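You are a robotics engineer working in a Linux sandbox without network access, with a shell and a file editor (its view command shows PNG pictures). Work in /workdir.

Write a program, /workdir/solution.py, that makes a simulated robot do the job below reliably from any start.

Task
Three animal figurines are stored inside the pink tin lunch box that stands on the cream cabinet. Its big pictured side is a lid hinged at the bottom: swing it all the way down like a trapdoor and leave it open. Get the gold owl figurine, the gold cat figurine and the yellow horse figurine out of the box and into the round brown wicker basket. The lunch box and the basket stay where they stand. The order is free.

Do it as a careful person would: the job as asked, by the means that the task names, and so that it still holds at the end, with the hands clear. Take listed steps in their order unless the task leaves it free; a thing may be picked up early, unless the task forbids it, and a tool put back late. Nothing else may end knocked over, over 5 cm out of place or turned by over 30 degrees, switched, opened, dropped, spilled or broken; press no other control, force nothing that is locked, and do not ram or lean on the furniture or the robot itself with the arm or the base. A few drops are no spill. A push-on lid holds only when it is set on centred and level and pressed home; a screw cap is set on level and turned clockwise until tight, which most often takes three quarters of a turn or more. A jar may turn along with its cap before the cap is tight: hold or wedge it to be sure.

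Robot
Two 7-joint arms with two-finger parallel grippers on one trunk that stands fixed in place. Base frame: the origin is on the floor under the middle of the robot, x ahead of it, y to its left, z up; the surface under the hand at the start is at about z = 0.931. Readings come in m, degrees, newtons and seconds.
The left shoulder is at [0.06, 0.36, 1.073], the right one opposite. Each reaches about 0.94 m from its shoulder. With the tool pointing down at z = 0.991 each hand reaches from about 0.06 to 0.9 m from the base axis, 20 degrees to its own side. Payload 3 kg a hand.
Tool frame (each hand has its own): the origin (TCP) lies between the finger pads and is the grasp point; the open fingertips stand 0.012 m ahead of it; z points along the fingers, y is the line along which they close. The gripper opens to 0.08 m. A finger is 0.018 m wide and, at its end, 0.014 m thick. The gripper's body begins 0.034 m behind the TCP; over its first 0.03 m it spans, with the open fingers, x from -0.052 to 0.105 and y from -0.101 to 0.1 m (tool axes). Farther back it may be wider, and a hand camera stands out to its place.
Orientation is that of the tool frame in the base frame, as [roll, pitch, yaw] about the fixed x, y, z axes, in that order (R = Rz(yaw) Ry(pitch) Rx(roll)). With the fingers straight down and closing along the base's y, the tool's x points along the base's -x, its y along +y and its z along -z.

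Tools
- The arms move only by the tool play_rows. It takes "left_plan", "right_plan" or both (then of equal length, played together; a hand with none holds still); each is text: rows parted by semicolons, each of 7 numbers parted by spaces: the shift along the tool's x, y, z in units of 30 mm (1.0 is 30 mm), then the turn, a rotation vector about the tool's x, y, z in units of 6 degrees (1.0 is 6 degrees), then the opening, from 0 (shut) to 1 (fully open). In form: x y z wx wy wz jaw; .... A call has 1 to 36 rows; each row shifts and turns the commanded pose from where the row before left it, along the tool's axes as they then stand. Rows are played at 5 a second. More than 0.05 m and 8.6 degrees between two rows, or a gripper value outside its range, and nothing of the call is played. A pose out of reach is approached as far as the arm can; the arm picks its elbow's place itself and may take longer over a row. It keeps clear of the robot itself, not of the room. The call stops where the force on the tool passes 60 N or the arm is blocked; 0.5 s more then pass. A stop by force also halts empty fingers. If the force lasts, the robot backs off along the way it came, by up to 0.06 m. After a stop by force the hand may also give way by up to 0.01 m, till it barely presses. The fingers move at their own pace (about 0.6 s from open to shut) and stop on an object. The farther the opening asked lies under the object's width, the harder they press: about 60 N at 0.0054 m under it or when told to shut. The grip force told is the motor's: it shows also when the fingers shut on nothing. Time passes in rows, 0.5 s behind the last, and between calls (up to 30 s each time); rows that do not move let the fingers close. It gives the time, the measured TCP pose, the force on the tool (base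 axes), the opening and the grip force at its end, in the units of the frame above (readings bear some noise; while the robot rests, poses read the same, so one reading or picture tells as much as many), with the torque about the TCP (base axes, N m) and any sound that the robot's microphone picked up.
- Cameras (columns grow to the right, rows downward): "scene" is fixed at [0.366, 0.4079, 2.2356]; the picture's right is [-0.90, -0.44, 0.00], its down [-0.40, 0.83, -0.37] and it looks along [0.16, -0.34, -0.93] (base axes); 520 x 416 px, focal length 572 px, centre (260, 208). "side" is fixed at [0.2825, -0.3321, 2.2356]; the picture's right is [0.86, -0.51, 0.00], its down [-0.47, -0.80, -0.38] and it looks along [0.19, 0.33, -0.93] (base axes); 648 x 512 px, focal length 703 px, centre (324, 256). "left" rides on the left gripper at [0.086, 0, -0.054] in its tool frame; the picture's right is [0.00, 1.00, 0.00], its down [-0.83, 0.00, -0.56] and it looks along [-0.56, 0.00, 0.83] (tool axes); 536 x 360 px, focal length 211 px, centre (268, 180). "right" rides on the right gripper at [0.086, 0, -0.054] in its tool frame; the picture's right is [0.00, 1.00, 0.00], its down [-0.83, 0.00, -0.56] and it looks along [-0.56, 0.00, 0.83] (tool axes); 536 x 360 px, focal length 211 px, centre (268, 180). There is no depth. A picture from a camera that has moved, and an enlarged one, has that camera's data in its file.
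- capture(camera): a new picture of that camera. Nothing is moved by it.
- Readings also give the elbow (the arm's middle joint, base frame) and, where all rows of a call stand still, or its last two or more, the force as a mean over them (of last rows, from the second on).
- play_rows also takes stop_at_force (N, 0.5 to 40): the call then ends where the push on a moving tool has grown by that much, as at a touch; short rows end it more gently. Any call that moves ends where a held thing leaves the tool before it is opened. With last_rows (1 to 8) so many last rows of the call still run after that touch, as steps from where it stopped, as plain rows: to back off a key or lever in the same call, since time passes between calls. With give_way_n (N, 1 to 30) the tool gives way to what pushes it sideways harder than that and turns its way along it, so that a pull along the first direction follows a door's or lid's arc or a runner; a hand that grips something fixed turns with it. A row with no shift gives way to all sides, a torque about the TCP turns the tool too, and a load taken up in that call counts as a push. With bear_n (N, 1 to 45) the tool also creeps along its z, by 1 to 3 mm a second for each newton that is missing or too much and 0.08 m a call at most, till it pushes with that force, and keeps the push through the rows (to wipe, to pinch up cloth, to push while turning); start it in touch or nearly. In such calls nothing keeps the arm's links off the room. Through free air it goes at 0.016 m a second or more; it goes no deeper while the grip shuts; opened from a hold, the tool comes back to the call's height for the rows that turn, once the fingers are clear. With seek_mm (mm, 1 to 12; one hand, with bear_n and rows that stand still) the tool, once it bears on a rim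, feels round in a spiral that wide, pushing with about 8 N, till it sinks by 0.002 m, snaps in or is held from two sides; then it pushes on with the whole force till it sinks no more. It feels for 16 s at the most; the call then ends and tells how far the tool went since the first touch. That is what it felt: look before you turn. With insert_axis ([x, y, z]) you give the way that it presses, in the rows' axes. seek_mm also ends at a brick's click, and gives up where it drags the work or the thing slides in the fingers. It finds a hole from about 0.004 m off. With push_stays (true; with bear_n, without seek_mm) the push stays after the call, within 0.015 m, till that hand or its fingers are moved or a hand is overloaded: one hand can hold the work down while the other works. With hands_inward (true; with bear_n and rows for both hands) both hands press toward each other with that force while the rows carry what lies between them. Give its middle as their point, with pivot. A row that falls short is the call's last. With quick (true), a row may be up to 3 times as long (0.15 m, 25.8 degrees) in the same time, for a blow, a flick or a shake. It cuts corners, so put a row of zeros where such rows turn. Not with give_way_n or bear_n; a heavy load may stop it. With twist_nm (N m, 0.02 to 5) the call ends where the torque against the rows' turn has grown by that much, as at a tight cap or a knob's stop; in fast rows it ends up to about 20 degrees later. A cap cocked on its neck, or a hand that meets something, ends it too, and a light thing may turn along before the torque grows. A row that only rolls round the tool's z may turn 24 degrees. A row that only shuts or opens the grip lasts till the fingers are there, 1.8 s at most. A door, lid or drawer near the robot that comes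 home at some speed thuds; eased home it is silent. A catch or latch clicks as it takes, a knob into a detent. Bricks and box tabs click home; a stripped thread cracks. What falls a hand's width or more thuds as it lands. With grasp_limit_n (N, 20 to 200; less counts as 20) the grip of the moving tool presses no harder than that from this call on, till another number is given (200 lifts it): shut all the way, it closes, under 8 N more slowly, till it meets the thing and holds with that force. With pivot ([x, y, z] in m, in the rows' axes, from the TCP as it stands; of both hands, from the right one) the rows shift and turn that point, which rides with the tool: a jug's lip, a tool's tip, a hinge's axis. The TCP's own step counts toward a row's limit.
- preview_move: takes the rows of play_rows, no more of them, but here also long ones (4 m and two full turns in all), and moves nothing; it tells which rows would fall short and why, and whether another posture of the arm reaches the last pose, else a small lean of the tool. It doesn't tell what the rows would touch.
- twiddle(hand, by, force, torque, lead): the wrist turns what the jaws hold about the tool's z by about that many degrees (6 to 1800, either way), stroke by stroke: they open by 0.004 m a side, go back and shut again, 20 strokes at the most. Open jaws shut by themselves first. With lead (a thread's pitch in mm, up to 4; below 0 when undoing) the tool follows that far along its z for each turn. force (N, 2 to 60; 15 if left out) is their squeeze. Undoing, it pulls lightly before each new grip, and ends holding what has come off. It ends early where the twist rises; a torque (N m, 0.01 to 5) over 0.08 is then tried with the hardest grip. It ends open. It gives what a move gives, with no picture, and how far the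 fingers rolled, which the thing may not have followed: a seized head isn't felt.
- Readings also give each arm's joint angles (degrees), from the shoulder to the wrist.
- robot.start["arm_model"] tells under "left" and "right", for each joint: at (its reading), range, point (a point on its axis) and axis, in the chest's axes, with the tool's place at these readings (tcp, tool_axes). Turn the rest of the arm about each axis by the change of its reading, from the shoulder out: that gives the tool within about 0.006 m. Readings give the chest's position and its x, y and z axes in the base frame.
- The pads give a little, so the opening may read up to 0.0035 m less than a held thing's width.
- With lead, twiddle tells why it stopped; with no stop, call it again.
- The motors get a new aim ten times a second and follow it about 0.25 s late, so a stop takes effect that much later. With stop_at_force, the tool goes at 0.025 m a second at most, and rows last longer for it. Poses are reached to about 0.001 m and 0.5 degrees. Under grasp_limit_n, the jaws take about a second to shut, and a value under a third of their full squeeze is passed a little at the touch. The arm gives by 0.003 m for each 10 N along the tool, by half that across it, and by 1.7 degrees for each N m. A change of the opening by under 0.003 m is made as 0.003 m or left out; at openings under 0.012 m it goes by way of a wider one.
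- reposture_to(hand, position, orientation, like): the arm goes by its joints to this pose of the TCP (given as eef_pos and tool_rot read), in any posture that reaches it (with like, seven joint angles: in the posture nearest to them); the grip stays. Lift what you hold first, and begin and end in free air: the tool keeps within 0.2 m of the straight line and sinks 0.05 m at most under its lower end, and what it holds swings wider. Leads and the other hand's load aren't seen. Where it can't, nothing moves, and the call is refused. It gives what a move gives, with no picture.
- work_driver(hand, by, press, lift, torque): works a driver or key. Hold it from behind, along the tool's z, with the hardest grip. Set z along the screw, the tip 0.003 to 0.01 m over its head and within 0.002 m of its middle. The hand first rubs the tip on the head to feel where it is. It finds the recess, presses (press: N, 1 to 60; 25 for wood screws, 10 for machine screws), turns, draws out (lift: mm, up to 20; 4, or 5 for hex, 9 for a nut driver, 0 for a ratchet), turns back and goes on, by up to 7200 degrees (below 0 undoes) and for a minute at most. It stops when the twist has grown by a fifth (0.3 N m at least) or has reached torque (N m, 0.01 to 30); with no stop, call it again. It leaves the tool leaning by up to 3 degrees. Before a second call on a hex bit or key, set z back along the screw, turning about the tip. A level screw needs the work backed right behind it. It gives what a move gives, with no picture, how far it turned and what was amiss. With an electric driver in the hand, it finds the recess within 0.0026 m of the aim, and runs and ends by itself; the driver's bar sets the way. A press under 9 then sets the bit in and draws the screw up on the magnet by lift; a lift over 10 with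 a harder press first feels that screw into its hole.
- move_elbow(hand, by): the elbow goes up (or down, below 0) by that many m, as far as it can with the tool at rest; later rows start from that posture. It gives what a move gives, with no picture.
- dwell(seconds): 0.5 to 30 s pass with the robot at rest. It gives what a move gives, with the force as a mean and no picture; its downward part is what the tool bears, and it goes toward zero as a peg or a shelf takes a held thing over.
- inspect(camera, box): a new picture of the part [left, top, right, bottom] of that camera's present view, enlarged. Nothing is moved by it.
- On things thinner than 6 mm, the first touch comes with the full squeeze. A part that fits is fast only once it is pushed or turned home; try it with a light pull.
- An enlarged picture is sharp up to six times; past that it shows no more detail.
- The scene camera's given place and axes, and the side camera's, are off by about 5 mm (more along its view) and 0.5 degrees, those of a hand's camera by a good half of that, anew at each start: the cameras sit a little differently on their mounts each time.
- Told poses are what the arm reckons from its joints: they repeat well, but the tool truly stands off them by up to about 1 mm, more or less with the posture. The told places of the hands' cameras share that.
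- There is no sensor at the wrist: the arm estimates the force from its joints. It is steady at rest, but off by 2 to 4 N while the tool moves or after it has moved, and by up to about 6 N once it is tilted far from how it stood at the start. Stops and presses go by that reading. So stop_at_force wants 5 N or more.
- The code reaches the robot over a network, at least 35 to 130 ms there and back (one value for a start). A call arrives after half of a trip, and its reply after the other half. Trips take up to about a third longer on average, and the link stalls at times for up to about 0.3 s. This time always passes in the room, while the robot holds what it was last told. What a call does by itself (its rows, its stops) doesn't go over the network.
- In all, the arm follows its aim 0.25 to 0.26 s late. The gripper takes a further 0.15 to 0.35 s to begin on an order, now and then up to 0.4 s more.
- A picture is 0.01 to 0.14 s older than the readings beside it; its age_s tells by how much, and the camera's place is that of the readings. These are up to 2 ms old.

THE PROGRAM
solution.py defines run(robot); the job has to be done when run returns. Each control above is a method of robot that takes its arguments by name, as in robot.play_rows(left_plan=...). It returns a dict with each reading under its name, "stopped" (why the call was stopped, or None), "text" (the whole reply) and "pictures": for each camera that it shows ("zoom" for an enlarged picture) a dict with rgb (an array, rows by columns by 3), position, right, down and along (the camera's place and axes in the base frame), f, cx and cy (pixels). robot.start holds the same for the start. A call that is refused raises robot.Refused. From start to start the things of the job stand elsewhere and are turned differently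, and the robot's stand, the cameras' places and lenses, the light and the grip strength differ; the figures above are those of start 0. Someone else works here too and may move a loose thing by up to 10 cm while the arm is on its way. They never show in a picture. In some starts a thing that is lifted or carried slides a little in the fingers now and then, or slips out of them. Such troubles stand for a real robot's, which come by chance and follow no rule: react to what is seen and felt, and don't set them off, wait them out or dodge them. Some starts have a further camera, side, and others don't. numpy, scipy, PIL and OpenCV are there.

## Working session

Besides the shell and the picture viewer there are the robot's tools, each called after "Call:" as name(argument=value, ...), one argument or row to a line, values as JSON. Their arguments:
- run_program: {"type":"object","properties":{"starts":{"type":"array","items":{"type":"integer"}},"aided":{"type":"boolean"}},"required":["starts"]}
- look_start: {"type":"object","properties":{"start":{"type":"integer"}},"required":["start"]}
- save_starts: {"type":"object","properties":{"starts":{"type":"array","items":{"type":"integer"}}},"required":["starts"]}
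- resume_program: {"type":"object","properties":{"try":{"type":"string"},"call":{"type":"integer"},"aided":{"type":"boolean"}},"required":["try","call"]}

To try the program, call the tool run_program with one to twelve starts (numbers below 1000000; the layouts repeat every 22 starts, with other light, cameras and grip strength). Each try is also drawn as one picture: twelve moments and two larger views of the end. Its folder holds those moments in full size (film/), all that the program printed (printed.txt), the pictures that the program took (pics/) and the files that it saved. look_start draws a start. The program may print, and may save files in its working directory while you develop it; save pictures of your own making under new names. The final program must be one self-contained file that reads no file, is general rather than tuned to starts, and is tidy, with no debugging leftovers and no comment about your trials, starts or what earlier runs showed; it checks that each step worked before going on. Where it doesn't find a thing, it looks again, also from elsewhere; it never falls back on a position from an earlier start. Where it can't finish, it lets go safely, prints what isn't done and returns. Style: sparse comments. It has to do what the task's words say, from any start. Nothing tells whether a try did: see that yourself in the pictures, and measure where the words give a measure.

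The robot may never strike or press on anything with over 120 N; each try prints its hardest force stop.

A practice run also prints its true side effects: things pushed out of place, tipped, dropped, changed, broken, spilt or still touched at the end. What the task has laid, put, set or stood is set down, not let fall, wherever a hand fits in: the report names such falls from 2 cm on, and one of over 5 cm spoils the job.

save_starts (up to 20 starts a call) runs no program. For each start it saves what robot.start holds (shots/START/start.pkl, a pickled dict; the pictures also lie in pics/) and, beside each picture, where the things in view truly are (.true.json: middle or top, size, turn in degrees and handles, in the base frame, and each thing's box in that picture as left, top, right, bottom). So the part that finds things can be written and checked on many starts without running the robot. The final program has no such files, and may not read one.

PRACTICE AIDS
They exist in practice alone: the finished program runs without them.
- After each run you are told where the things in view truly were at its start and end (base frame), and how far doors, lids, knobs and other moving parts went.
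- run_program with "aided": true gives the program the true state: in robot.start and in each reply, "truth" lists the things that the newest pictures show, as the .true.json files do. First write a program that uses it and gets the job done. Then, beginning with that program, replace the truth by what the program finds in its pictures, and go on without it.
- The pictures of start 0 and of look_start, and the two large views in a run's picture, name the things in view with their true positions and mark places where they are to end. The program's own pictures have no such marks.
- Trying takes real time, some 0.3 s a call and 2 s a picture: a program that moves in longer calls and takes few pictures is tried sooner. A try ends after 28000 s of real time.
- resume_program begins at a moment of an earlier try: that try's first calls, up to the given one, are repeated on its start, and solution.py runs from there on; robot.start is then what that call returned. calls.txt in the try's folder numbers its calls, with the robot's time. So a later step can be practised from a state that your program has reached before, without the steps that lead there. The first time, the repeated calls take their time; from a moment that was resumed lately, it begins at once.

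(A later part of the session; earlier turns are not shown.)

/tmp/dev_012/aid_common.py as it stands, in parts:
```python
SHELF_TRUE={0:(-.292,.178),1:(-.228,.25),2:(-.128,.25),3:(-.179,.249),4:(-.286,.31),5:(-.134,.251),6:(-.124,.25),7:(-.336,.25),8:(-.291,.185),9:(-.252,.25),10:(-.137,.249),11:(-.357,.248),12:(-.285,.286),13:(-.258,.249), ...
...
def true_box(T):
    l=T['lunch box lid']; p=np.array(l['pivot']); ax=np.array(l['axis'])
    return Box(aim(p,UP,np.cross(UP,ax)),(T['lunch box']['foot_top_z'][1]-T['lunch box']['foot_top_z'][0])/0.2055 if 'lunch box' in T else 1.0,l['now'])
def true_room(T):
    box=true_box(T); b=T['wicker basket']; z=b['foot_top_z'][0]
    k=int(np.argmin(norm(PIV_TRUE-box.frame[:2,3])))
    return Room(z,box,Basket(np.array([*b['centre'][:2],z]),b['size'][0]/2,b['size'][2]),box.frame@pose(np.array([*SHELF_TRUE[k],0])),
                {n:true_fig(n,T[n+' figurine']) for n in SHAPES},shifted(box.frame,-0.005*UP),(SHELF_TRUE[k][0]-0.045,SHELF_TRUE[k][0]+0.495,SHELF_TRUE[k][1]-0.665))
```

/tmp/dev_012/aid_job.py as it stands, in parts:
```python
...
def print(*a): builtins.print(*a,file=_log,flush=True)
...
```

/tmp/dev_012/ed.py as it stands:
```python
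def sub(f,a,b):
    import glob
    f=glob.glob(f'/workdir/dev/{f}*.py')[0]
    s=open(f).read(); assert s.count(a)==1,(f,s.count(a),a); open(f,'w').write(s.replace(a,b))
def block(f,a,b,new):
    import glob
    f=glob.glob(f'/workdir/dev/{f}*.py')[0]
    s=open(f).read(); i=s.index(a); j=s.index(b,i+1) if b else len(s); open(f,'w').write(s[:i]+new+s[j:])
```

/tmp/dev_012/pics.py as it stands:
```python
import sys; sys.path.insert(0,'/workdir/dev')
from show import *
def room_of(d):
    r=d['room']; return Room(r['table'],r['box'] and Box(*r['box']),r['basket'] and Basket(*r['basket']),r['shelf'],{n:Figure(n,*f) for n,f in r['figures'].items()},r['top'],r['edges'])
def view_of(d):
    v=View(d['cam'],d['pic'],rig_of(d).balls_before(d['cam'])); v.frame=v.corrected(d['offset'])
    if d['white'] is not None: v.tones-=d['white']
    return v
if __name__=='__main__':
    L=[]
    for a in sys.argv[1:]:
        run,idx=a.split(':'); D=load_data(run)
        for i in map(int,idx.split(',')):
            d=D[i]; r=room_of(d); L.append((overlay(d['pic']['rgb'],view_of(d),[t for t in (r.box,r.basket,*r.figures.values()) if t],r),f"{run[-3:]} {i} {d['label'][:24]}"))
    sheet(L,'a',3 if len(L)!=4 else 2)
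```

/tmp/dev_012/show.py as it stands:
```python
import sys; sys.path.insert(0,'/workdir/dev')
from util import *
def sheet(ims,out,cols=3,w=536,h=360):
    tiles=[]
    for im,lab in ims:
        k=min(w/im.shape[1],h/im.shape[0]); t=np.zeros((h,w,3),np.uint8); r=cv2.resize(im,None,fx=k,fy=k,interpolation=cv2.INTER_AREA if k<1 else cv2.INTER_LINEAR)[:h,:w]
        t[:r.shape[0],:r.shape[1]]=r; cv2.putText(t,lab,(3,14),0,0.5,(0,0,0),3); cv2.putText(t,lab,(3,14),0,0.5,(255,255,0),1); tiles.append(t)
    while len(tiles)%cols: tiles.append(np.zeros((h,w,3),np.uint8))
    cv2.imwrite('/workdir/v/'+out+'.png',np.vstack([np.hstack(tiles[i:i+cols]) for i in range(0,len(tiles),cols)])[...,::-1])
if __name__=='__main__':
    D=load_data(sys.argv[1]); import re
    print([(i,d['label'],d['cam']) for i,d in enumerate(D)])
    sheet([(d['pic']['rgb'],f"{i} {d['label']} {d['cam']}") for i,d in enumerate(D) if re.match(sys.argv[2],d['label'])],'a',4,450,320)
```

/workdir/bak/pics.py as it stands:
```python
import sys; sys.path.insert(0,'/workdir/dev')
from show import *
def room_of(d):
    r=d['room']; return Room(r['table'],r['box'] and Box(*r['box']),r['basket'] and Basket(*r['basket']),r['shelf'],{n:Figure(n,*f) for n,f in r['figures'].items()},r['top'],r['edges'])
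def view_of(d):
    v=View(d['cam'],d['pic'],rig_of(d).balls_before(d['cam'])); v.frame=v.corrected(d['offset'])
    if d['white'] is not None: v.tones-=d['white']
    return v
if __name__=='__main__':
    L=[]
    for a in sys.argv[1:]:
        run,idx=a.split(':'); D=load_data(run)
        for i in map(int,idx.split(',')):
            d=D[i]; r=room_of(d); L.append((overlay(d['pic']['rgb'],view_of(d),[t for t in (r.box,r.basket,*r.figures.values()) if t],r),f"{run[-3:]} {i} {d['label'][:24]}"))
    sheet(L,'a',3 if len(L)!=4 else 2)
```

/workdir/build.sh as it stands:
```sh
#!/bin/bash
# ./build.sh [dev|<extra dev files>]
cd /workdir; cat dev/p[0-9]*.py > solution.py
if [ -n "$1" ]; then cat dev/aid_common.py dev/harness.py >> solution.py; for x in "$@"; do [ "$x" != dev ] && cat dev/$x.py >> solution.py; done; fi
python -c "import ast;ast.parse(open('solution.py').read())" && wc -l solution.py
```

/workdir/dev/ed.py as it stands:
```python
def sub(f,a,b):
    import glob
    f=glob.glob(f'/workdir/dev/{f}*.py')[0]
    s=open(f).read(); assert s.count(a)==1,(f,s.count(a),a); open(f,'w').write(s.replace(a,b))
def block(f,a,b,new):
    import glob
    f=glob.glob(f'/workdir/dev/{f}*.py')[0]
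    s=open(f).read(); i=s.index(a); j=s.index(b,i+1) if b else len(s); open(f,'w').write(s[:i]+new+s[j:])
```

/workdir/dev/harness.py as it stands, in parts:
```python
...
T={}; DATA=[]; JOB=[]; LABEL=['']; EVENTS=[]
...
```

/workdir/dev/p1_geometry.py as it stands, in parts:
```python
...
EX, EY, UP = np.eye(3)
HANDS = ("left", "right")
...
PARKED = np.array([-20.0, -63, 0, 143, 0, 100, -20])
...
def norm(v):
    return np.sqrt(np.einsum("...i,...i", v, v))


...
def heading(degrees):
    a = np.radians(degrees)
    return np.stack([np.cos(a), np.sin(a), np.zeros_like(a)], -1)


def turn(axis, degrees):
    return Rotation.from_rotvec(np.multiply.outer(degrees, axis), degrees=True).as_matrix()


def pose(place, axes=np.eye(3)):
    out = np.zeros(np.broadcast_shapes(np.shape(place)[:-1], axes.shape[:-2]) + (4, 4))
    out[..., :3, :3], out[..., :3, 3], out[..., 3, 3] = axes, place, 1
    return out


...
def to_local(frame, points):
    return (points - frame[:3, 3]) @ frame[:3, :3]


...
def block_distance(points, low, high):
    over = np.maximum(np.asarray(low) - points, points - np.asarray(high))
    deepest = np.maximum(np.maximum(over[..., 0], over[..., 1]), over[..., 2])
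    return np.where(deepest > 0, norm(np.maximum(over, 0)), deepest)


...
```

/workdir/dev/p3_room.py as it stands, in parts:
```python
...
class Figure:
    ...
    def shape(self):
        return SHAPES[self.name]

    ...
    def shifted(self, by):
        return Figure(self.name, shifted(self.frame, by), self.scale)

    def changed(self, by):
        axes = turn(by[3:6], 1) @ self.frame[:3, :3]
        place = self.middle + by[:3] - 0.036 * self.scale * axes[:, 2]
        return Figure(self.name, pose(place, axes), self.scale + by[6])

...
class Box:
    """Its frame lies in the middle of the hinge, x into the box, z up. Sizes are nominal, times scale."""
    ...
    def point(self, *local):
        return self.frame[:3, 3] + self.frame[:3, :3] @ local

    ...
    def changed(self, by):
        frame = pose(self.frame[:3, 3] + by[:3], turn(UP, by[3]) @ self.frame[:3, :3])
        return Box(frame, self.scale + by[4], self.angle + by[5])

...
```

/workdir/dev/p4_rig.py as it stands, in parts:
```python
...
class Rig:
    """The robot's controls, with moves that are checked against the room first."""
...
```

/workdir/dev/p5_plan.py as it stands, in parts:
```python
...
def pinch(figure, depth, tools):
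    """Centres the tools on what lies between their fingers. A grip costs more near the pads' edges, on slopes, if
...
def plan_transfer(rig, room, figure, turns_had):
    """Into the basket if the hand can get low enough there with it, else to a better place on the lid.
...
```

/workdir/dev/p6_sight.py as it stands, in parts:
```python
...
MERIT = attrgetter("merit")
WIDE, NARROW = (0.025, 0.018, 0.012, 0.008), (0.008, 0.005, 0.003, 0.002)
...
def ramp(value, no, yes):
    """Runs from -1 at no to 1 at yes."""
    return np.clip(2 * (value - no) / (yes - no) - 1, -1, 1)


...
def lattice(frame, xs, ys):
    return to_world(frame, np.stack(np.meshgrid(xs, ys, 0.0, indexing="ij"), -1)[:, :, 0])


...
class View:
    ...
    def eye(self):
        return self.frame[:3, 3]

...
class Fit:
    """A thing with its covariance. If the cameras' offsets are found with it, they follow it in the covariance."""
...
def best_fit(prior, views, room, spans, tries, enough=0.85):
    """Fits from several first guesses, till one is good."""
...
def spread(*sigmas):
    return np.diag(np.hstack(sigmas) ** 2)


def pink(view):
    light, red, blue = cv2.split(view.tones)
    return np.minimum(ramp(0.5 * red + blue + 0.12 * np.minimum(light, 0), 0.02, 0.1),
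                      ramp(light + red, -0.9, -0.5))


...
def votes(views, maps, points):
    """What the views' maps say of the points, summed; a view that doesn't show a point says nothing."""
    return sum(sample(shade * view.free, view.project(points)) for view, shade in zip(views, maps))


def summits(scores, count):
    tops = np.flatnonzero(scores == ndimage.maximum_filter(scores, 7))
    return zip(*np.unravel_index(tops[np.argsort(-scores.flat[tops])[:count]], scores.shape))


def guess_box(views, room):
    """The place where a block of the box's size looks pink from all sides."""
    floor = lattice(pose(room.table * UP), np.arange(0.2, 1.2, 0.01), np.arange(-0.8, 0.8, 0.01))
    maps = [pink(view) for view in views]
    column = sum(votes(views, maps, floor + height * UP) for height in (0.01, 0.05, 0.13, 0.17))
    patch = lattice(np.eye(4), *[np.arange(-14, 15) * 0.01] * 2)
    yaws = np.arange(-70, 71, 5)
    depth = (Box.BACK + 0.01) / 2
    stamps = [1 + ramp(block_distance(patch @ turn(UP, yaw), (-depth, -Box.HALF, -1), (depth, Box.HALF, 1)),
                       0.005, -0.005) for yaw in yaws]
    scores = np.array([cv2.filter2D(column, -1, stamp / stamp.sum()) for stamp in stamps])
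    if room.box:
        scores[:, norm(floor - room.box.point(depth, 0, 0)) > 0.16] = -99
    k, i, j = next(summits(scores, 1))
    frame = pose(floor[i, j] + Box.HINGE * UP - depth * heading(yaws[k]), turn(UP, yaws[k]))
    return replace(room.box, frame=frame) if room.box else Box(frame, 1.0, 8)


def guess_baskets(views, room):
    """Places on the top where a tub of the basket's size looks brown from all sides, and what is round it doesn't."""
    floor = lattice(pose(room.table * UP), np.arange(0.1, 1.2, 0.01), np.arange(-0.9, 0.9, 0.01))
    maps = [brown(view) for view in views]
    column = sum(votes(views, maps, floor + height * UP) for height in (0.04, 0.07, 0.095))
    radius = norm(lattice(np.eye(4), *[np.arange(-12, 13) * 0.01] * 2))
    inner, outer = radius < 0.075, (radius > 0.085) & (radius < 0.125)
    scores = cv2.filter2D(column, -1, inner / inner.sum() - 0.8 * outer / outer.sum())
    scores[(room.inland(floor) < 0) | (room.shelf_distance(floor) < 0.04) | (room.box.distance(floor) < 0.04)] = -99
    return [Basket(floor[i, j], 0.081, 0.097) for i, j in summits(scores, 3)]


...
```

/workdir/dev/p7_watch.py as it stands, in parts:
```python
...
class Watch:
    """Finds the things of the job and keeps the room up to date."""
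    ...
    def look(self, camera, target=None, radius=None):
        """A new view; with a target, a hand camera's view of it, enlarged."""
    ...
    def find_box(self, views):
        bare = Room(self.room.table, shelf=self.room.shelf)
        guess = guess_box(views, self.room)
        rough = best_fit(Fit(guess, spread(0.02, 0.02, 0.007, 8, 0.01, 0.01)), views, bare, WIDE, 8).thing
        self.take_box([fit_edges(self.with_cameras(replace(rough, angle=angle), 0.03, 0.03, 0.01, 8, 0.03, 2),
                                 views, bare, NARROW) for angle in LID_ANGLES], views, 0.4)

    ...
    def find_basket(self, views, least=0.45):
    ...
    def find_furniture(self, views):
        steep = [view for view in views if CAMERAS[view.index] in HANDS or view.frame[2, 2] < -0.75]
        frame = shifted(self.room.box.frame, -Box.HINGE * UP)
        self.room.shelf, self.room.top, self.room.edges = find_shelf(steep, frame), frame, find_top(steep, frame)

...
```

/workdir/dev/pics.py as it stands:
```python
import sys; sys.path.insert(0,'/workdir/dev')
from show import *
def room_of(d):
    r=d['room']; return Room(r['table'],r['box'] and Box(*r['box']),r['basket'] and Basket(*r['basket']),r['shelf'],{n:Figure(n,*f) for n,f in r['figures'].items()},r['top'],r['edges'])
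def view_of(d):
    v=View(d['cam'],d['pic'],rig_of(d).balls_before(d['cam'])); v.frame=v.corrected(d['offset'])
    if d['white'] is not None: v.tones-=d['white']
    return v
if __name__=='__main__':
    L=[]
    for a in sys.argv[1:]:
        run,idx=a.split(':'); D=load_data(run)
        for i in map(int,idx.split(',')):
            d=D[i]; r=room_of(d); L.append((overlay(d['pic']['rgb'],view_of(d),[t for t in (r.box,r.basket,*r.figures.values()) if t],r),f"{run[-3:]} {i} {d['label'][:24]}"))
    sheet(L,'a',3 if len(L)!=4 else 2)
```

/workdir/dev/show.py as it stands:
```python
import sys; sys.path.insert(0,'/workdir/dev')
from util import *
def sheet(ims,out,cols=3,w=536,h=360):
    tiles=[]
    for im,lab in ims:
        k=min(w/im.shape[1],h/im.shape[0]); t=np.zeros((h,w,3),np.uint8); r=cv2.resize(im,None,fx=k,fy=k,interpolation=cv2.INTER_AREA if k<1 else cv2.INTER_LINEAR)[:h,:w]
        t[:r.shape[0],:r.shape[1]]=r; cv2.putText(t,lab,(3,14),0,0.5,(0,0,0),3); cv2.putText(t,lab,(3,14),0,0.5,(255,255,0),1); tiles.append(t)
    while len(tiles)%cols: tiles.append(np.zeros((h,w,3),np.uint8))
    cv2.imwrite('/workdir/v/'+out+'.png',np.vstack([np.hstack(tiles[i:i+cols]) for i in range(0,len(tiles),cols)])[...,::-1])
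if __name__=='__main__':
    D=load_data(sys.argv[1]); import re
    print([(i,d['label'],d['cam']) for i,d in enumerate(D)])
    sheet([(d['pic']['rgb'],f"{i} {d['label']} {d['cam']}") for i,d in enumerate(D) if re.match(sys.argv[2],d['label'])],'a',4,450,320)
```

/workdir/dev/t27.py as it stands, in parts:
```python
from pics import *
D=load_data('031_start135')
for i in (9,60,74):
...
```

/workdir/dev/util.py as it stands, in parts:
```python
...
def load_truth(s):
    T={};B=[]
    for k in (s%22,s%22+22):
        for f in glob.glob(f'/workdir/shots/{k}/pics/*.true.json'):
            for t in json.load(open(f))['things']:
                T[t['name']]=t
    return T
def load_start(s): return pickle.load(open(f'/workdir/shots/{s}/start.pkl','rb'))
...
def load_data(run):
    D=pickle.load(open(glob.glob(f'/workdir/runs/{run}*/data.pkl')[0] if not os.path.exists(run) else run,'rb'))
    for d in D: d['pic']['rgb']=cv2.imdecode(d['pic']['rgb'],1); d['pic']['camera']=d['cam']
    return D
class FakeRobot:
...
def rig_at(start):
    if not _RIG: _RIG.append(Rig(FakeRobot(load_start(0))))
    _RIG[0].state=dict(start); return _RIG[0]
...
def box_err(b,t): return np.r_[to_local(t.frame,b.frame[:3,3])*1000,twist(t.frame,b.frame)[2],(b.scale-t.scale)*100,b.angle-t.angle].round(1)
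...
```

Call:
run_program(
  starts=[0],
  aided=true,
)

```text
start 0: the program ran to its end; ended at 97 s after 63 calls; force stops 0; side effects: lunch box lid was not taken as far as it goes; picture: runs/032_start0/film.png
truly, at the start (base frame, m): lunch box lid middle [0.722, 0.187, 1.021], turned to 7.0 degrees (shut 0.0, open 90.0); owl figurine middle [0.759, 0.251, 0.976], turned -92.0 degrees; wicker basket middle [0.591, -0.178, 0.978], turned 177.0 degrees; horse figurine middle [0.765, 0.186, 0.972], turned -92.0 degrees; cat figurine middle [0.756, 0.121, 0.979], turned -92.0 degrees; paperback book middle [0.538, 0.475, 1.064], turned -2.0 degrees; paperback book middle [0.544, 0.498, 1.064], turned -2.0 degrees; paperback book middle [0.543, 0.521, 1.064], turned -2.0 degrees; paperback book middle [0.538, 0.544, 1.064], turned -2.0 degrees; paperback book middle [0.542, 0.569, 1.064], turned -2.0 degrees; paperback book middle [0.541, 0.592, 1.064], turned -2.0 degrees
truly, at the end (base frame, m): lunch box lid middle [0.722, 0.187, 1.021], turned to 7.0 degrees (shut 0.0, open 90.0); owl figurine middle [0.759, 0.251, 0.976], turned -92.0 degrees; wicker basket middle [0.591, -0.178, 0.978], turned 177.0 degrees; horse figurine middle [0.765, 0.186, 0.972], turned -92.0 degrees; cat figurine middle [0.756, 0.121, 0.979], turned -92.0 degrees; lunch box middle [0.778, 0.186, 1.034], turned -92.0 degrees; paperback book middle [0.538, 0.475, 1.064], turned -2.0 degrees; paperback book middle [0.544, 0.498, 1.064], turned -2.0 degrees; paperback book middle [0.543, 0.521, 1.064], turned -2.0 degrees; paperback book middle [0.538, 0.544, 1.064], turned -2.0 degrees; paperback book middle [0.542, 0.569, 1.064], turned -2.0 degrees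; paperback book middle [0.541, 0.592, 1.064], turned -2.0 degrees; paperback book middle [0.544, 0.617, 1.064], turned -2.0 degrees; paperback book middle [0.546, 0.64, 1.064], turned -2.0 degrees
truly, parts that move: lunch box lid turns from 0 (shut) to 90 (open) degrees: 7 at the start, 7 to 7 on the way, 7 at the end
[0.5286 0.0431 0.931 ] [ 0.591 -0.178  0.931] 0.13699999999999987
[1. 0. 0.] 0 normal [-0.  0. -1.] tcp height 12.1 model gap fingers 0.1 palm 46.1 [1.5, -2.3, -0.3] 0.08
[1. 0. 0.] 8 normal [-0.003 -0.139 -0.99 ] tcp height 19.8 model gap fingers 0.8 palm 40.5 [1.3, -2.8, -0.5] 0.08
[1. 0. 0.] 16 normal [-0.    -0.267 -0.964] tcp height 26.4 model gap fingers 1.1 palm 34.3 [1.2, -3.9, -0.4] 0.08
[1. 0. 0.] 24 normal [-0.    -0.405 -0.914] tcp height 33.5 model gap fingers 1.6 palm 26.5 [0.4, -3.0, -1.6] 0.08
[1. 0. 0.] 32 normal [-0.002 -0.53  -0.848] tcp height 39.3 model gap fingers 1.6 palm 18.0 [1.0, -3.2, -2.0] 0.08
[1. 0. 0.] 38 normal [-0.003 -0.61  -0.792] tcp height 43.1 model gap fingers 1.8 palm 12.0 [-1.6, -2.8, -1.4] 0.08
[1. 0. 0.] 46 normal [ 0.002 -0.723 -0.691] tcp height 48.0 model gap fingers 1.9 palm 2.2 [-0.4, -1.7, -3.7] 0.08
[1. 0. 0.] 0 normal [-0.    -0.002 -1.   ] tcp height 12.3 model gap fingers 0.2 palm 46.1 [-0.1, -2.1, -0.3] 0.08
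[1. 0. 0.] -16 normal [-0.003  0.279 -0.96 ] tcp height 27.0 model gap fingers 1.1 palm 33.6 [2.4, -2.0, -0.5] 0.08
[1. 0. 0.] -32 normal [-0.002  0.53  -0.848] tcp height 39.3 model gap fingers 1.6 palm 18.0 [1.0, -2.6, -0.5] 0.08
[0. 1. 0.] 0 normal [ 0.002 -0.    -1.   ] tcp height 12.5 model gap fingers 0.5 palm 46.5 [1.0, -1.9, -2.6] 0.08
[0. 1. 0.] -15 normal [-0.259  0.002 -0.966] tcp height 14.4 model gap fingers 1.1 palm 34.4 [-0.5, -2.3, -2.0] 0.08
[0. 1. 0.] -30 normal [-0.502  0.    -0.865] tcp height 15.3 model gap fingers 1.5 palm 6.4 [1.4, -1.9, -2.8] 0.08
[0. 1. 0.] 15 normal [ 0.259 -0.002 -0.966] tcp height 14.3 model gap fingers 1.0 palm 41.4 [1.9, -1.5, -0.6] 0.08
[0. 1. 0.] 30 normal [ 0.502  0.002 -0.865] tcp height 15.4 model gap fingers 1.5 palm 26.9 [1.7, -0.9, -0.8] 0.08
```

```bash
cd /workdir && cat dev/x_roll.py; ls -d runs/*start93* runs/02[5-8]*; ./build.sh x_resume x_bold
```

```text
def experiment(job):
    rig,room,watch=job.rig,job.room,job.watch
    for it in range(3):
        watch.search('cat'); f=room.figures['cat']; box=room.box; B=box.frame[:3,:3]
        pts=to_local(box.frame,to_world(f.frame,f.shape.bulk*f.scale)); top=pts[pts[:,2].argmax()]
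        builtins.print('top',(top*1000).round(),'axis',B.T@f.frame[:3,2])
        lean=40; z=turn(EY,180-lean)@UP; x=turn(EY,180-lean)@EX
        ty=top[1]+0.002*np.sign((B.T@f.frame[:3,2])[1])
        opening=np.clip(2*abs(ty)-0.014,0.012,0.08); y0=ty-np.sign(ty)*(opening+0.014)/2
        edge=np.array([top[0]+BEHIND,y0,top[2]-0.001])
        tool=box.frame@aim(edge-TIP*z-0.009*x,z,x)
        t=reachable_grasps(rig,room,[tool[None],np.zeros(1),np.array([opening]),np.zeros(1)])[0]; h=t.hand
        rig.bring(room,h,t.posture); rig.move(h,[t.ready]); rig.set_opening(h,opening)
        rig.move(h,[backed_off(tool,0.05),shifted(tool,0.008*UP)],speed=0.06)
        f0=np.array(rig.state[h+'_ft_force'])
        s=rig.follow(h,[shifted(tool,-0.006*UP)],speed=0.005,stop_at_force=5)
        builtins.print('touch',s and s[:30],(to_local(tool,rig.tool(h)[:3,3])@tool[:3,:3].T*1000).round(1),np.array(rig.state[h+'_ft_force'])-f0,where(job,'cat',h))
        here=rig.tool(h)
        for d,up in STROKE:
            rig.follow(h,[shifted(here,-d*B[:,0]+up*UP)],speed=0.02)
            builtins.print('  ',d,np.array(rig.state[h+'_ft_force'])-f0,where(job,'cat',h))
        rig.follow(h,[shifted(rig.tool(h),0.01*UP),backed_off(shifted(rig.tool(h),0.02*UP),0.08)]); rig.set_opening(h,FULL_OPEN)
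        builtins.print('end',where(job,'cat',h)); watch.lose('cat')
BEHIND=0.008; STROKE=[(0,-0.002),(0.01,-0.001),(0.02,0.0),(0.03,0.0),(0.04,-0.001),(0.05,-0.002)]
runs/019_start93
runs/020_start93
runs/023_start93
runs/025_start102
runs/026_start102
runs/027_start93
runs/027_start93
runs/028_start102
2259 solution.py
```

Call:
resume_program(
  try="030_start131",
  call=201,
  aided=true,
)

```text
start 131: the program ran to its end; ended at 351 s after 33 calls; force stops 0; side effects: none; picture: runs/033_start131/film.png
truly, at the start (base frame, m): lunch box lid middle [0.712, 0.062, 1.01], turned to 7.0 degrees (shut 0.0, open 90.0); owl figurine middle [0.75, 0.125, 0.969], turned -95.0 degrees; wicker basket middle [0.561, -0.225, 0.971], turned -168.0 degrees; horse figurine middle [0.753, 0.059, 0.965], turned -95.0 degrees; cat figurine middle [0.742, -0.005, 0.972], turned -95.0 degrees; paperback book middle [0.55, 0.468, 1.054], turned -5.0 degrees; paperback book middle [0.557, 0.49, 1.054], turned -5.0 degrees; paperback book middle [0.557, 0.514, 1.054], turned -5.0 degrees; lunch box middle [0.766, 0.058, 1.022], turned -95.0 degrees; paperback book middle [0.554, 0.537, 1.054], turned -5.0 degrees; paperback book middle [0.559, 0.562, 1.054], turned -5.0 degrees
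truly, at the end (base frame, m): lunch box lid middle [0.64, 0.068, 0.93], turned to 88.2 degrees (shut 0.0, open 90.0); owl figurine middle [0.55, -0.26, 0.971], turned -101.0 degrees; wicker basket middle [0.561, -0.225, 0.971], turned -168.0 degrees; horse figurine middle [0.589, -0.224, 0.967], turned -94.0 degrees; cat figurine middle [0.759, -0.017, 0.972], turned -96.0 degrees; paperback book middle [0.55, 0.468, 1.054], turned -5.0 degrees; paperback book middle [0.557, 0.49, 1.054], turned -5.0 degrees; paperback book middle [0.557, 0.514, 1.054], turned -5.0 degrees; paperback book middle [0.554, 0.537, 1.054], turned -5.0 degrees; paperback book middle [0.559, 0.562, 1.054], turned -5.0 degrees; paperback book middle [0.559, 0.585, 1.054], turned -5.0 degrees; paperback book middle [0.563, 0.61, 1.054], turned -5.0 degrees; paperback book middle [0.567, 0.633, 1.054], turned -5.0 degrees
truly, parts that move: lunch box lid turns from 0 (shut) to 90 (open) degrees: 7 at the start, 7 to 88.2 on the way, 88.2 at the end
gave up the lunch box wasn't found
Not done: the cat isn't in the basket (not got to).
events: ["#5 take_box : the lunch box wasn't found", "#10 take_box : the lunch box wasn't found", "#16 take_box : the lunch box wasn't found", "#22 take_box : the lunch box wasn't found", "#28 take_box : the lunch box wasn't found"] cpu 13
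```

```bash
cd /workdir && export OMP_NUM_THREADS=1; cut -c1-160 runs/033_start131/log.txt | head -30; python dev/pics.py 033_start131:0,1,2,3,5,6
```

```text
     pic 0 scene 
     pic 1 side 
best_fit  0.0s Fingers share 0.98 n 60
     pic 2 left 
best_fit  0.0s Fingers share 1.00 n 60
     pic 3 right 
best_fit  1.3s Box share 0.21 n 277
take_box  TROUBLE the lunch box wasn't found
survey  TROUBLE the lunch box wasn't found
     pic 4 scene 
     pic 5 side 
     pic 6 left 
     pic 7 right 
best_fit  1.3s Box share 0.21 n 263
take_box  TROUBLE the lunch box wasn't found
survey  TROUBLE the lunch box wasn't found
     #11 repo r 335.0 [0.4581, -0.3178, 1.1537] F [0.7, 0.2, -0.3] w 0.08 q [-10 -40  27 148 -30  57 -64] dq 0 gap 0.080 
     pic 8 scene 
     pic 9 side 
     pic 10 left 
     pic 11 right 
best_fit  1.1s Box share 0.21 n 258
take_box  TROUBLE the lunch box wasn't found
survey  TROUBLE the lunch box wasn't found
     #17 repo r 340.0 [0.4769, -0.2481, 1.12] F [0.5, -0.2, 0.2] w 0.08 q [ -8 -34  34 149 -36  48 -75] dq 1 gap 0.080 
     pic 12 scene 
     pic 13 side 
     pic 14 left 
     pic 15 right 
best_fit  1.2s Box share 0.23 n 263
```

View /workdir/v/a.png

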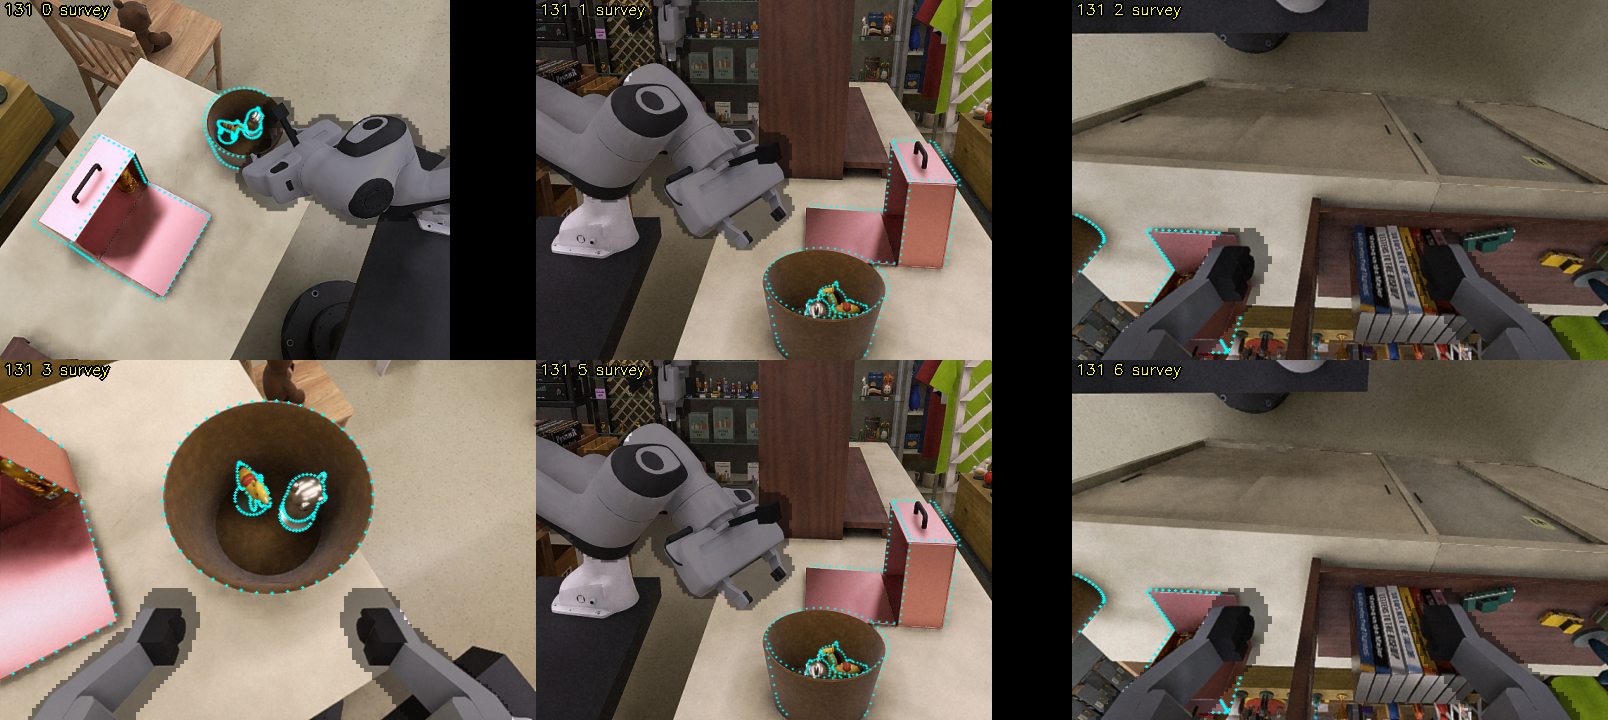

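```bash
cd /workdir/dev && export OMP_NUM_THREADS=1; cat > t29.py <<'E'
from pics import *
import glob
# re-survey with the lid open, from pairs of fixed-camera pictures (+ the hand picture before them)
runs=['033_start131','031_start135','031_start131']+[os.path.basename(r) for r in sorted(glob.glob('/workdir/runs/029_*')+glob.glob('/workdir/runs/024_*'))]
rng=np.random.default_rng(0)
for run in runs[int(sys.argv[1])::2]:
    D=load_data(run); I=[i for i,d in enumerate(D) if d['cam']=='scene' and d['room']['box'] and d['room']['box'][2]>80]
    out=[]
    for i in I[:1]+I[-1:]:
        X=[d for d in D[max(i-1,0):i+(4 if i==0 else 2)] if d['cam'] not in HANDS or d['pic']['f']<400]; V=[view_of(d) for d in X]; r=room_of(D[i]); true=r.box
        r.box=true.changed([*rng.uniform(-0.06,0.06,2),0,rng.uniform(-10,10),0,0])
        g=guess_box(V,r); out.append((len(V),box_err(g,true)[[0,1,3]].round().tolist()))
    print(run,out,flush=True)
E
(python t29.py 0 > /tmp/a.txt & python t29.py 1 > /tmp/b.txt; wait); cat /tmp/a.txt /tmp/b.txt
```

```text
033_start131 [(4, [-44.0, 50.0, -65.0]), (3, [-44.0, 50.0, -65.0])]
031_start131 [(2, [9.0, -6.0, -1.0]), (2, [-1.0, -6.0, -5.0])]
029_start113 [(2, [6.0, -3.0, 0.0]), (2, [-42.0, -80.0, 70.0])]
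029_start115 [(2, [-1.0, -7.0, -1.0]), (2, [1.0, 4.0, -6.0])]
029_start117 [(2, [12.0, 11.0, -1.0]), (2, [0.0, 16.0, -6.0])]
029_start119 [(2, [15.0, -0.0, -3.0]), (2, [14.0, 8.0, -4.0])]
029_start121 [(2, [20.0, 3.0, -4.0]), (2, [-80.0, 40.0, -69.0])]
029_start123 [(2, [14.0, 3.0, -7.0]), (2, [17.0, 3.0, -7.0])]
031_start135 [(2, [25.0, 44.0, -11.0]), (3, [-8.0, 50.0, -30.0])]
024_start102 [(4, [36.0, 10.0, -15.0]), (3, [7.0, -4.0, 0.0])]
029_start114 [(2, [13.0, -2.0, -0.0]), (3, [2.0, -1.0, 0.0])]
029_start116 [(2, [3.0, 13.0, -2.0]), (2, [-3.0, 6.0, -6.0])]
029_start118 [(2, [-143.0, 14.0, -25.0]), (2, [-61.0, 25.0, -71.0])]
029_start120 [(2, [14.0, 8.0, -8.0]), (2, [-26.0, -70.0, 68.0])]
029_start122 [(3, [8.0, 2.0, -2.0]), (3, [-12.0, 23.0, -16.0])]
029_start124 [(2, [21.0, -8.0, 5.0]), (2, [-18.0, -78.0, 75.0])]
```

```bash
cd /workdir/dev && export OMP_NUM_THREADS=1; cat > /tmp/e.py <<'E'
import sys; sys.path.insert(0,'/workdir/dev')
from ed import *
block('p6','def guess_box(','def guess_baskets(','''def guess_box(views, room):
    """The place where a block of the box's size, and the lid if it is down, look pink from all sides."""
    def pinkness(yaw, height, layer):
        lid = Box.LID * bool(last and last.angle > 45 and height < 0.02)
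        gaps = block_distance(patch @ turn(UP, yaw), (-depth - lid, -Box.HALF, -1), (depth, Box.HALF, 1))
        return cv2.filter2D(layer, -1, 1 + ramp(gaps, 0.005, -0.005))

    floor = lattice(pose(room.table * UP), np.arange(0.2, 1.2, 0.01), np.arange(-0.8, 0.8, 0.01))
    maps, last, depth = [pink(view) for view in views], room.box, (Box.BACK + 0.01) / 2
    layers = [(height, votes(views, maps, floor + height * UP)) for height in (0.01, 0.05, 0.13, 0.17)]
    patch = lattice(np.eye(4), *[np.arange(-25, 26) * 0.01] * 2)
    yaws = [yaw for yaw in range(-70, 71, 5) if not last or heading(yaw) @ last.frame[:3, 0] > 0.85]
    scores = np.array([sum(pinkness(yaw, *layer) for layer in layers) for yaw in yaws])
    if last:
        scores[:, norm(floor - last.point(depth, 0, 0)) > 0.16] = scores.min()
    k, i, j = next(summits(scores, 1))
    frame = pose(floor[i, j] + Box.HINGE * UP - depth * heading(yaws[k]), turn(UP, yaws[k]))
    return replace(last, frame=frame) if last else Box(frame, 1.0, 8)


''')
sub('p7','''        guess = guess_box(views, self.room)
        rough = best_fit(Fit(guess, spread(0.02, 0.02, 0.007, 8, 0.01, 0.01)), views, bare, WIDE, 8).thing
''','''        rough = max((best_fit(Fit(guess, spread(0.02, 0.02, 0.007, 8, 0.01, 0.01)), views, bare, WIDE, 8)
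                     for guess in (guess_box(views, self.room), self.room.box) if guess), key=MERIT).thing
''')
E
python /tmp/e.py; (python t29.py 0 > /tmp/a.txt & python t29.py 1 > /tmp/b.txt; wait); cat /tmp/a.txt /tmp/b.txt; head -30 t3b.py
```

```text
033_start131 [(4, [-1.0, -8.0, -0.0]), (3, [-1.0, -8.0, -0.0])]
031_start131 [(2, [9.0, -6.0, -1.0]), (2, [-1.0, -6.0, -5.0])]
029_start113 [(2, [6.0, -3.0, 0.0]), (2, [-4.0, -4.0, -0.0])]
029_start115 [(2, [-1.0, -7.0, -1.0]), (2, [1.0, -10.0, -1.0])]
029_start117 [(2, [13.0, 1.0, -1.0]), (2, [1.0, 2.0, -1.0])]
029_start119 [(2, [5.0, -1.0, -3.0]), (2, [4.0, -2.0, -4.0])]
029_start121 [(2, [10.0, -1.0, 2.0]), (2, [-1.0, -4.0, 1.0])]
029_start123 [(2, [4.0, -0.0, -2.0]), (2, [7.0, -0.0, -2.0])]
031_start135 [(2, [14.0, -10.0, -6.0]), (3, [-4.0, 2.0, 5.0])]
024_start102 [(4, [14.0, -0.0, -5.0]), (3, [7.0, -4.0, 0.0])]
029_start114 [(2, [13.0, -2.0, -0.0]), (3, [2.0, -1.0, 0.0])]
029_start116 [(2, [4.0, 3.0, -2.0]), (2, [-4.0, 2.0, -1.0])]
029_start118 [(2, [4.0, -0.0, -0.0]), (2, [-1.0, 0.0, -1.0])]
029_start120 [(2, [13.0, -6.0, -3.0]), (2, [5.0, 0.0, 3.0])]
029_start122 [(3, [8.0, 2.0, -2.0]), (3, [-3.0, 1.0, -2.0])]
029_start124 [(2, [11.0, -5.0, 0.0]), (2, [3.0, -5.0, 0.0])]
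import sys,time; sys.path.insert(0,'/workdir/dev')
from show import *
L=[]
for s in map(int,sys.argv[1:]):
    S=load_start(s); rig=rig_at(S); T={}
    for f in glob.glob(f'/workdir/shots/{s}/pics/*.true.json'):
        for t in json.load(open(f))['things']: T[t['name']]=t
    tb=true_box(T); bt=T['wicker basket']
    t0=time.process_time()
    views=[View(c,p,rig.balls_before(c)) for c,p in S['pictures'].items()]
    for v in views: v.tones-=v.commonest_tone(lattice(pose(0.93*UP),np.arange(0.4,0.85,0.015),np.arange(-0.4,0.3,0.015)))
    room=Room(0.93); out=[]
    cov=np.diag(np.r_[0.03,0.03,0.01,8,0.03,2,[0.005,0.005,0.01,0.5,0.5,0.5]*2,[0.003,0.003,0.004,0.3,0.3,0.3]*2]**2)
    G=guess_boxes(views,0.93,7)
    for g in G[:1]:
        R=[fit_edges(g.changed(np.array([0,0,0,yaw,0,0])),views,room,(0.025,0.018,0.012,0.008),np.diag([0.03,0.03,0.01,8,0.01,0.01])**2)[:2] for yaw in (0,-7,7)]
        g=max(R,key=lambda r:r[1])[0]
        R2=[fit_edges(replace(g,angle=a),views,room,(0.008,0.005,0.003,0.003),cov,np.zeros((4,6))) for a in (5,8,12,16,20,88)]
        b,share,c2,off=max([r for r in R2 if r[0].angle>2.5],key=lambda r:r[1]); info=np.round([r[1] for r in R],2),[(round(r[0].angle),round(float(r[1]),2)) for r in R2]
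    for v in views: v.frame=v.corrected(off[v.index])
    room=Room(b.frame[2,3]-0.005,b); fr=shifted(b.frame,-0.005*UP); steep=[v for v in views if v.index>1 or v.frame[2,2]<-0.75]; sh=find_shelf(steep,fr); e=find_top(steep,fr)
    B=[fit_edges(g,views,room,(0.02,0.012,0.006,0.004),np.diag([0.03,0.03,0.005,0.006])**2)[:2] for g in guess_baskets(views,room.table)[:2]]
    k=B[0][0]
    print(s,((to_local(tb.frame,sh[:3,3])[:2]-SHELF_TRUE[s%22])*1000).round(),(np.array(e)-np.array(SHELF_TRUE[s%22])[[0,0,1]]).round(2),round(e[0],2),end=' | ' if s%2==0 else '\n')
    L+=[(overlay(S['pictures'][CAMERAS[v.index]]['rgb'],v,[b,k],room),f'{s}') for v in views]
sheet(L[:12],'a',4,500,360)
```

```bash
cd /workdir && ./build.sh x_resume x_bold
```

```text
2261 solution.py
```

Call:
resume_program(
  try="030_start131",
  call=201,
  aided=true,
)

```text
start 131: the program ran to its end; ended at 529 s after 132 calls; force stops 0; side effects: none; picture: runs/034_start131/film.png
truly, at the start (base frame, m): lunch box lid middle [0.712, 0.062, 1.01], turned to 7.0 degrees (shut 0.0, open 90.0); owl figurine middle [0.75, 0.125, 0.969], turned -95.0 degrees; wicker basket middle [0.561, -0.225, 0.971], turned -168.0 degrees; horse figurine middle [0.753, 0.059, 0.965], turned -95.0 degrees; cat figurine middle [0.742, -0.005, 0.972], turned -95.0 degrees; paperback book middle [0.55, 0.468, 1.054], turned -5.0 degrees; paperback book middle [0.557, 0.49, 1.054], turned -5.0 degrees; paperback book middle [0.557, 0.514, 1.054], turned -5.0 degrees; lunch box middle [0.766, 0.058, 1.022], turned -95.0 degrees; paperback book middle [0.554, 0.537, 1.054], turned -5.0 degrees; paperback book middle [0.559, 0.562, 1.054], turned -5.0 degrees
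truly, at the end (base frame, m): lunch box lid middle [0.642, 0.07, 0.93], turned to 88.2 degrees (shut 0.0, open 90.0); owl figurine middle [0.55, -0.258, 0.971], turned -98.0 degrees; wicker basket middle [0.559, -0.223, 0.971], turned -166.0 degrees; horse figurine middle [0.587, -0.221, 0.967], turned -94.0 degrees; cat figurine middle [0.526, -0.2, 0.974], turned -117.0 degrees
truly, parts that move: lunch box lid turns from 0 (shut) to 90 (open) degrees: 7 at the start, 7 to 88.2 on the way, 88.2 at the end
plan hand right lean 52 w 0.0330 open 0.0410 fall 0.000 cost 33.9 LID goal [0.738 0.001 0.986] [ 30. -65.  56.]
at grip box [0.724 0.062] cat at [ 51. -76.  44.] yaw -124.0 tilt 0
after box [0.724 0.062] cat at [ 39. -70.  44.] yaw -124.0 tilt 0
plan hand left lean 90 w 0.0308 open 0.0388 fall 0.000 cost 15.0 LID goal [0.596 0.036 1.007] [ 34. -66.  70.]
at grip box [0.724 0.062] cat at [ 41. -69.  44.] yaw -122.0 tilt 0
after box [0.724 0.062] cat at [-118.  -40.   51.] yaw -118.0 tilt 2
plan hand right lean 0 w 0.0303 open 0.0503 fall 0.000 cost 0.9 BASKET goal [ 0.526 -0.196  0.996] [-122.  -39.   72.]
at grip box [0.724 0.062] cat at [-119.  -41.   51.] yaw -116.0 tilt 2
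after box [0.724 0.062] cat at [-174. -279.   46.] yaw -117.0 tilt 0
events: [] cpu 61
```

Call:
save_starts(
  starts=[500,501,502,503,504,505,506,507,508,509,510,511,512,513,514,515,516,517,518,519],
)

```text
shots/500: start.pkl, pics/000_scene.true.json, pics/000_right.true.json, pics/000_left.true.json, pics/000_side.true.json
shots/501: start.pkl, pics/000_scene.true.json, pics/000_right.true.json, pics/000_left.true.json, pics/000_side.true.json
shots/502: start.pkl, pics/000_scene.true.json, pics/000_right.true.json, pics/000_left.true.json, pics/000_side.true.json
shots/503: start.pkl, pics/000_scene.true.json, pics/000_right.true.json, pics/000_left.true.json, pics/000_side.true.json
shots/504: start.pkl, pics/000_scene.true.json, pics/000_right.true.json, pics/000_left.true.json, pics/000_side.true.json
shots/505: start.pkl, pics/000_scene.true.json, pics/000_right.true.json, pics/000_left.true.json, pics/000_side.true.json
shots/506: start.pkl, pics/000_scene.true.json, pics/000_right.true.json, pics/000_left.true.json, pics/000_side.true.json
shots/507: start.pkl, pics/000_scene.true.json, pics/000_right.true.json, pics/000_left.true.json, pics/000_side.true.json
shots/508: start.pkl, pics/000_scene.true.json, pics/000_right.true.json, pics/000_left.true.json, pics/000_side.true.json
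shots/509: start.pkl, pics/000_scene.true.json, pics/000_right.true.json, pics/000_left.true.json, pics/000_side.true.json
shots/510: start.pkl, pics/000_scene.true.json, pics/000_right.true.json, pics/000_left.true.json, pics/000_side.true.json
shots/511: start.pkl, pics/000_scene.true.json, pics/000_right.true.json, pics/000_left.true.json, pics/000_side.true.json
shots/512: start.pkl, pics/000_scene.true.json, pics/000_right.true.json, pics/000_left.true.json, pics/000_side.true.json
shots/513: start.pkl, pics/000_scene.true.json, pics/000_right.true.json, pics/000_left.true.json, pics/000_side.true.json
shots/514: start.pkl, pics/000_scene.true.json, pics/000_right.true.json, pics/000_left.true.json, pics/000_side.true.json
shots/515: start.pkl, pics/000_scene.true.json, pics/000_right.true.json, pics/000_left.true.json, pics/000_side.true.json
shots/516: start.pkl, pics/000_scene.true.json, pics/000_right.true.json, pics/000_left.true.json, pics/000_side.true.json
shots/517: start.pkl, pics/000_scene.true.json, pics/000_right.true.json, pics/000_left.true.json, pics/000_side.true.json
shots/518: start.pkl, pics/000_scene.true.json, pics/000_right.true.json, pics/000_left.true.json, pics/000_side.true.json
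shots/519: start.pkl, pics/000_scene.true.json, pics/000_right.true.json, pics/000_left.true.json, pics/000_side.true.json
```

```bash
cd /workdir/dev && export OMP_NUM_THREADS=1; cat > t30.py <<'E'
from t8 import *
k=int(sys.argv[2]); name=sys.argv[1]; sg=-1 if name=='cat' else 1
rig=rig_at(load_start(0))
for h in HANDS: rig.state[h+'_joint angles']=PARKED
room=true_room(load_truth(k)); room.box.angle=88.2; f=room.figures[name]; r=f.shape.foot_radius*f.scale
nmax=(Box.BACK-0.002)*room.box.scale-r; vmax=(Box.HALF-0.002)*room.box.scale-r
print(name,k,'scale %.3f nmax %.3f vmax %.3f'%(room.box.scale,nmax,vmax))
for dn in (0.024,0.016,0.008,0.002):
    row=[]
    for dv in (0.03,0.02,0.012,0.006,0.002):
        g=f.shifted((room.box.point(nmax-dn,sg*(vmax-dv),0)-f.middle)*(1,1,0)); room.figures={name:g}
        try: T=plan_transfer(rig,room,g,1); row.append('%5.1f(%4.1f)'%(T.cost,pinch(g,0,T.grasp[None])[3][0]))
        except Trouble: row.append('    NONE   ')
    print('back gap %.3f'%dn,*row,flush=True)
E
(timeout 570 python t30.py cat 4 > /tmp/a.txt & timeout 570 python t30.py owl 4 > /tmp/b.txt; wait); cat /tmp/a.txt /tmp/b.txt
```

```text
cat 4 scale 1.022 nmax 0.063 vmax 0.083
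back gap 0.024   3.9( 0.1)   4.6( 0.1)   3.4( 0.6)  12.1( 4.1)  23.4( 7.7)
back gap 0.016   6.1( 0.1)   4.2( 0.7)   6.4( 0.9)  16.1( 3.4)  28.6(10.1)
back gap 0.008   7.5( 1.3)   7.3( 0.6)  10.4( 1.8)  17.7( 2.0)  30.0( 5.3)
back gap 0.002  12.8( 1.2)  14.8( 5.1)  17.6( 4.3)  21.5( 8.1)     NONE   
owl 4 scale 1.022 nmax 0.066 vmax 0.086
back gap 0.024   6.0( 4.9)   7.9( 0.6)  18.4( 7.5)  36.6(10.9)     NONE   
back gap 0.016   7.7( 0.1)  10.0( 2.0)  24.2(10.7)  39.0(12.2)     NONE   
back gap 0.008  13.9( 4.1)  16.9( 0.5)  32.1( 1.6)     NONE        NONE   
back gap 0.002  21.4( 3.5)  22.1( 4.1)  29.3( 6.8)     NONE        NONE   
```

```bash
cd /workdir/dev && export OMP_NUM_THREADS=1; cat > t31.py <<'E'
from show import *
for s in eval(sys.argv[1]):
    S=load_start(s); rig=Rig(FakeRobot(S)); rig.call=lambda c,camera=None,**k:{'pictures':{'zoom':S['pictures'][camera]}}
    T={}
    for f in glob.glob(f'/workdir/shots/{s}/pics/*.true.json'):
        for t in json.load(open(f))['things']: T[t['name']]=t
    w=Watch(rig); far=[w.look(c) for c in w.lenses]; tb=true_box(T)
    try:
        w.find_box(far); w.find_furniture(far); w.find_basket(far,0.25); r=w.room
        print(s,box_err(r.box,tb),'shelf',r.shelf is not None and ((to_local(tb.frame,r.shelf[:3,3])[:2]-SHELF_TRUE[s%22])*1000).round(),'basket',((r.basket.foot[:2]-T['wicker basket']['centre'][:2])*1000).round(),(np.array(r.edges)-np.array(SHELF_TRUE[s%22])[[0,0,1]]).round(2),flush=True)
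    except Trouble as e: print(s,e)
E
(timeout 570 python t31.py "range(500,510)" > /tmp/c.txt & timeout 570 python t31.py "range(510,520)" > /tmp/d.txt; wait); cat /tmp/c.txt /tmp/d.txt; ls ../shots/*/pics/000_side.png | wc -l
```

```text
500 [ 1.3  1.9  0.2  0.3  0.4 -0.4] shelf [-7. -1.] basket [2. 1.] [-0.04  0.49 -0.67]
501 [-2.   0.1  0.9 -0.1 -2.7 -0.4] shelf [ 2. -2.] basket [-2. -0.] [-0.04  0.5  -0.67]
502 [-2.5 -2.9  0.8  0.1 -1.7 -0.5] shelf [-1. 24.] basket [-2. -5.] [-0.04  0.49 -0.64]
503 [-4.3 -1.7  2.7 -0.1 -1.2 -0.6] shelf [13. -3.] basket [-2.  2.] [-0.04  0.49 -0.67]
504 [ 0.4 -1.2 -3.2  0.1 -1.7 -0.5] shelf [ 1. -2.] basket [ 0. -2.] [-0.05  0.5  -0.67]
505 [-3.9 -0.   1.4 -0.   0.  -0.4] shelf [ -1. -16.] basket [-3.  1.] [-0.04  0.49 -0.68]
506 [ 0.1  1.1 -1.7  0.2  0.4 -0.6] shelf [-1. -4.] basket [ 1. -1.] [-0.04  0.5  -0.66]
507 [-2.9 -0.8  1.8  0.3  0.8 -0.3] shelf [2. 7.] basket [-2. -0.] [-0.05  0.49 -0.64]
508 [ 0.1  0.7 -0.7  0.   0.6 -0.4] shelf [ 1. -0.] basket [-0.  1.] [-0.05  0.49 -0.66]
509 [-0.4 -1.1 -0.  -0.3  0.2 -0.3] shelf [-2. -0.] basket [-1. -2.] [-0.04  0.5  -0.66]
510 [ 0.1 -2.5  0.1  0.2  0.1 -0.5] shelf [-7. -5.] basket [-0. -3.] [-0.04  0.49 -0.66]
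511 [-1.7 -0.   1.9 -0.3 -0.5 -0.4] shelf [-3. -6.] basket [-1.  1.] [-0.05  0.49 -0.66]
512 [-0.6  0.9  0.1 -0.1  0.2 -0.3] shelf [7. 0.] basket [ 0. -1.] [-0.05  0.5  -0.67]
513 [-0.6  0.1  1.  -0.2 -0.1 -0.2] shelf [-6.  0.] basket [-2. -0.] [-0.04  0.49 -0.66]
514 [ 2.7  2.  -5.1 -0.2  0.8 -0.5] shelf [2. 2.] basket [3. 0.] [-0.05  0.49 -0.67]
515 [-1.8  1.3  0.6 -0.4 -0.3 -0.5] shelf [-0.  2.] basket [-3.  2.] [-0.04  0.49 -0.66]
516 [ 1.  -1.4 -0.7  0.1  0.  -0.3] shelf [ 5. -2.] basket [ 3. -1.] [-0.04  0.5  -0.67]
517 [-1.6  0.6  1.   0.2  0.1 -0.4] shelf [-2.  6.] basket [-2.  2.] [-0.05  0.49 -0.66]
518 [ 1.6  0.2  1.8 -0.5  0.4  0.2] shelf [-8. -4.] basket [-0.  0.] [-0.05  0.48 -0.67]
519 [-1.1  0.9  0.1  0.   0.5 -0.4] shelf [5. 1.] basket [ 0. -0.] [-0.04  0.5  -0.67]
60
```

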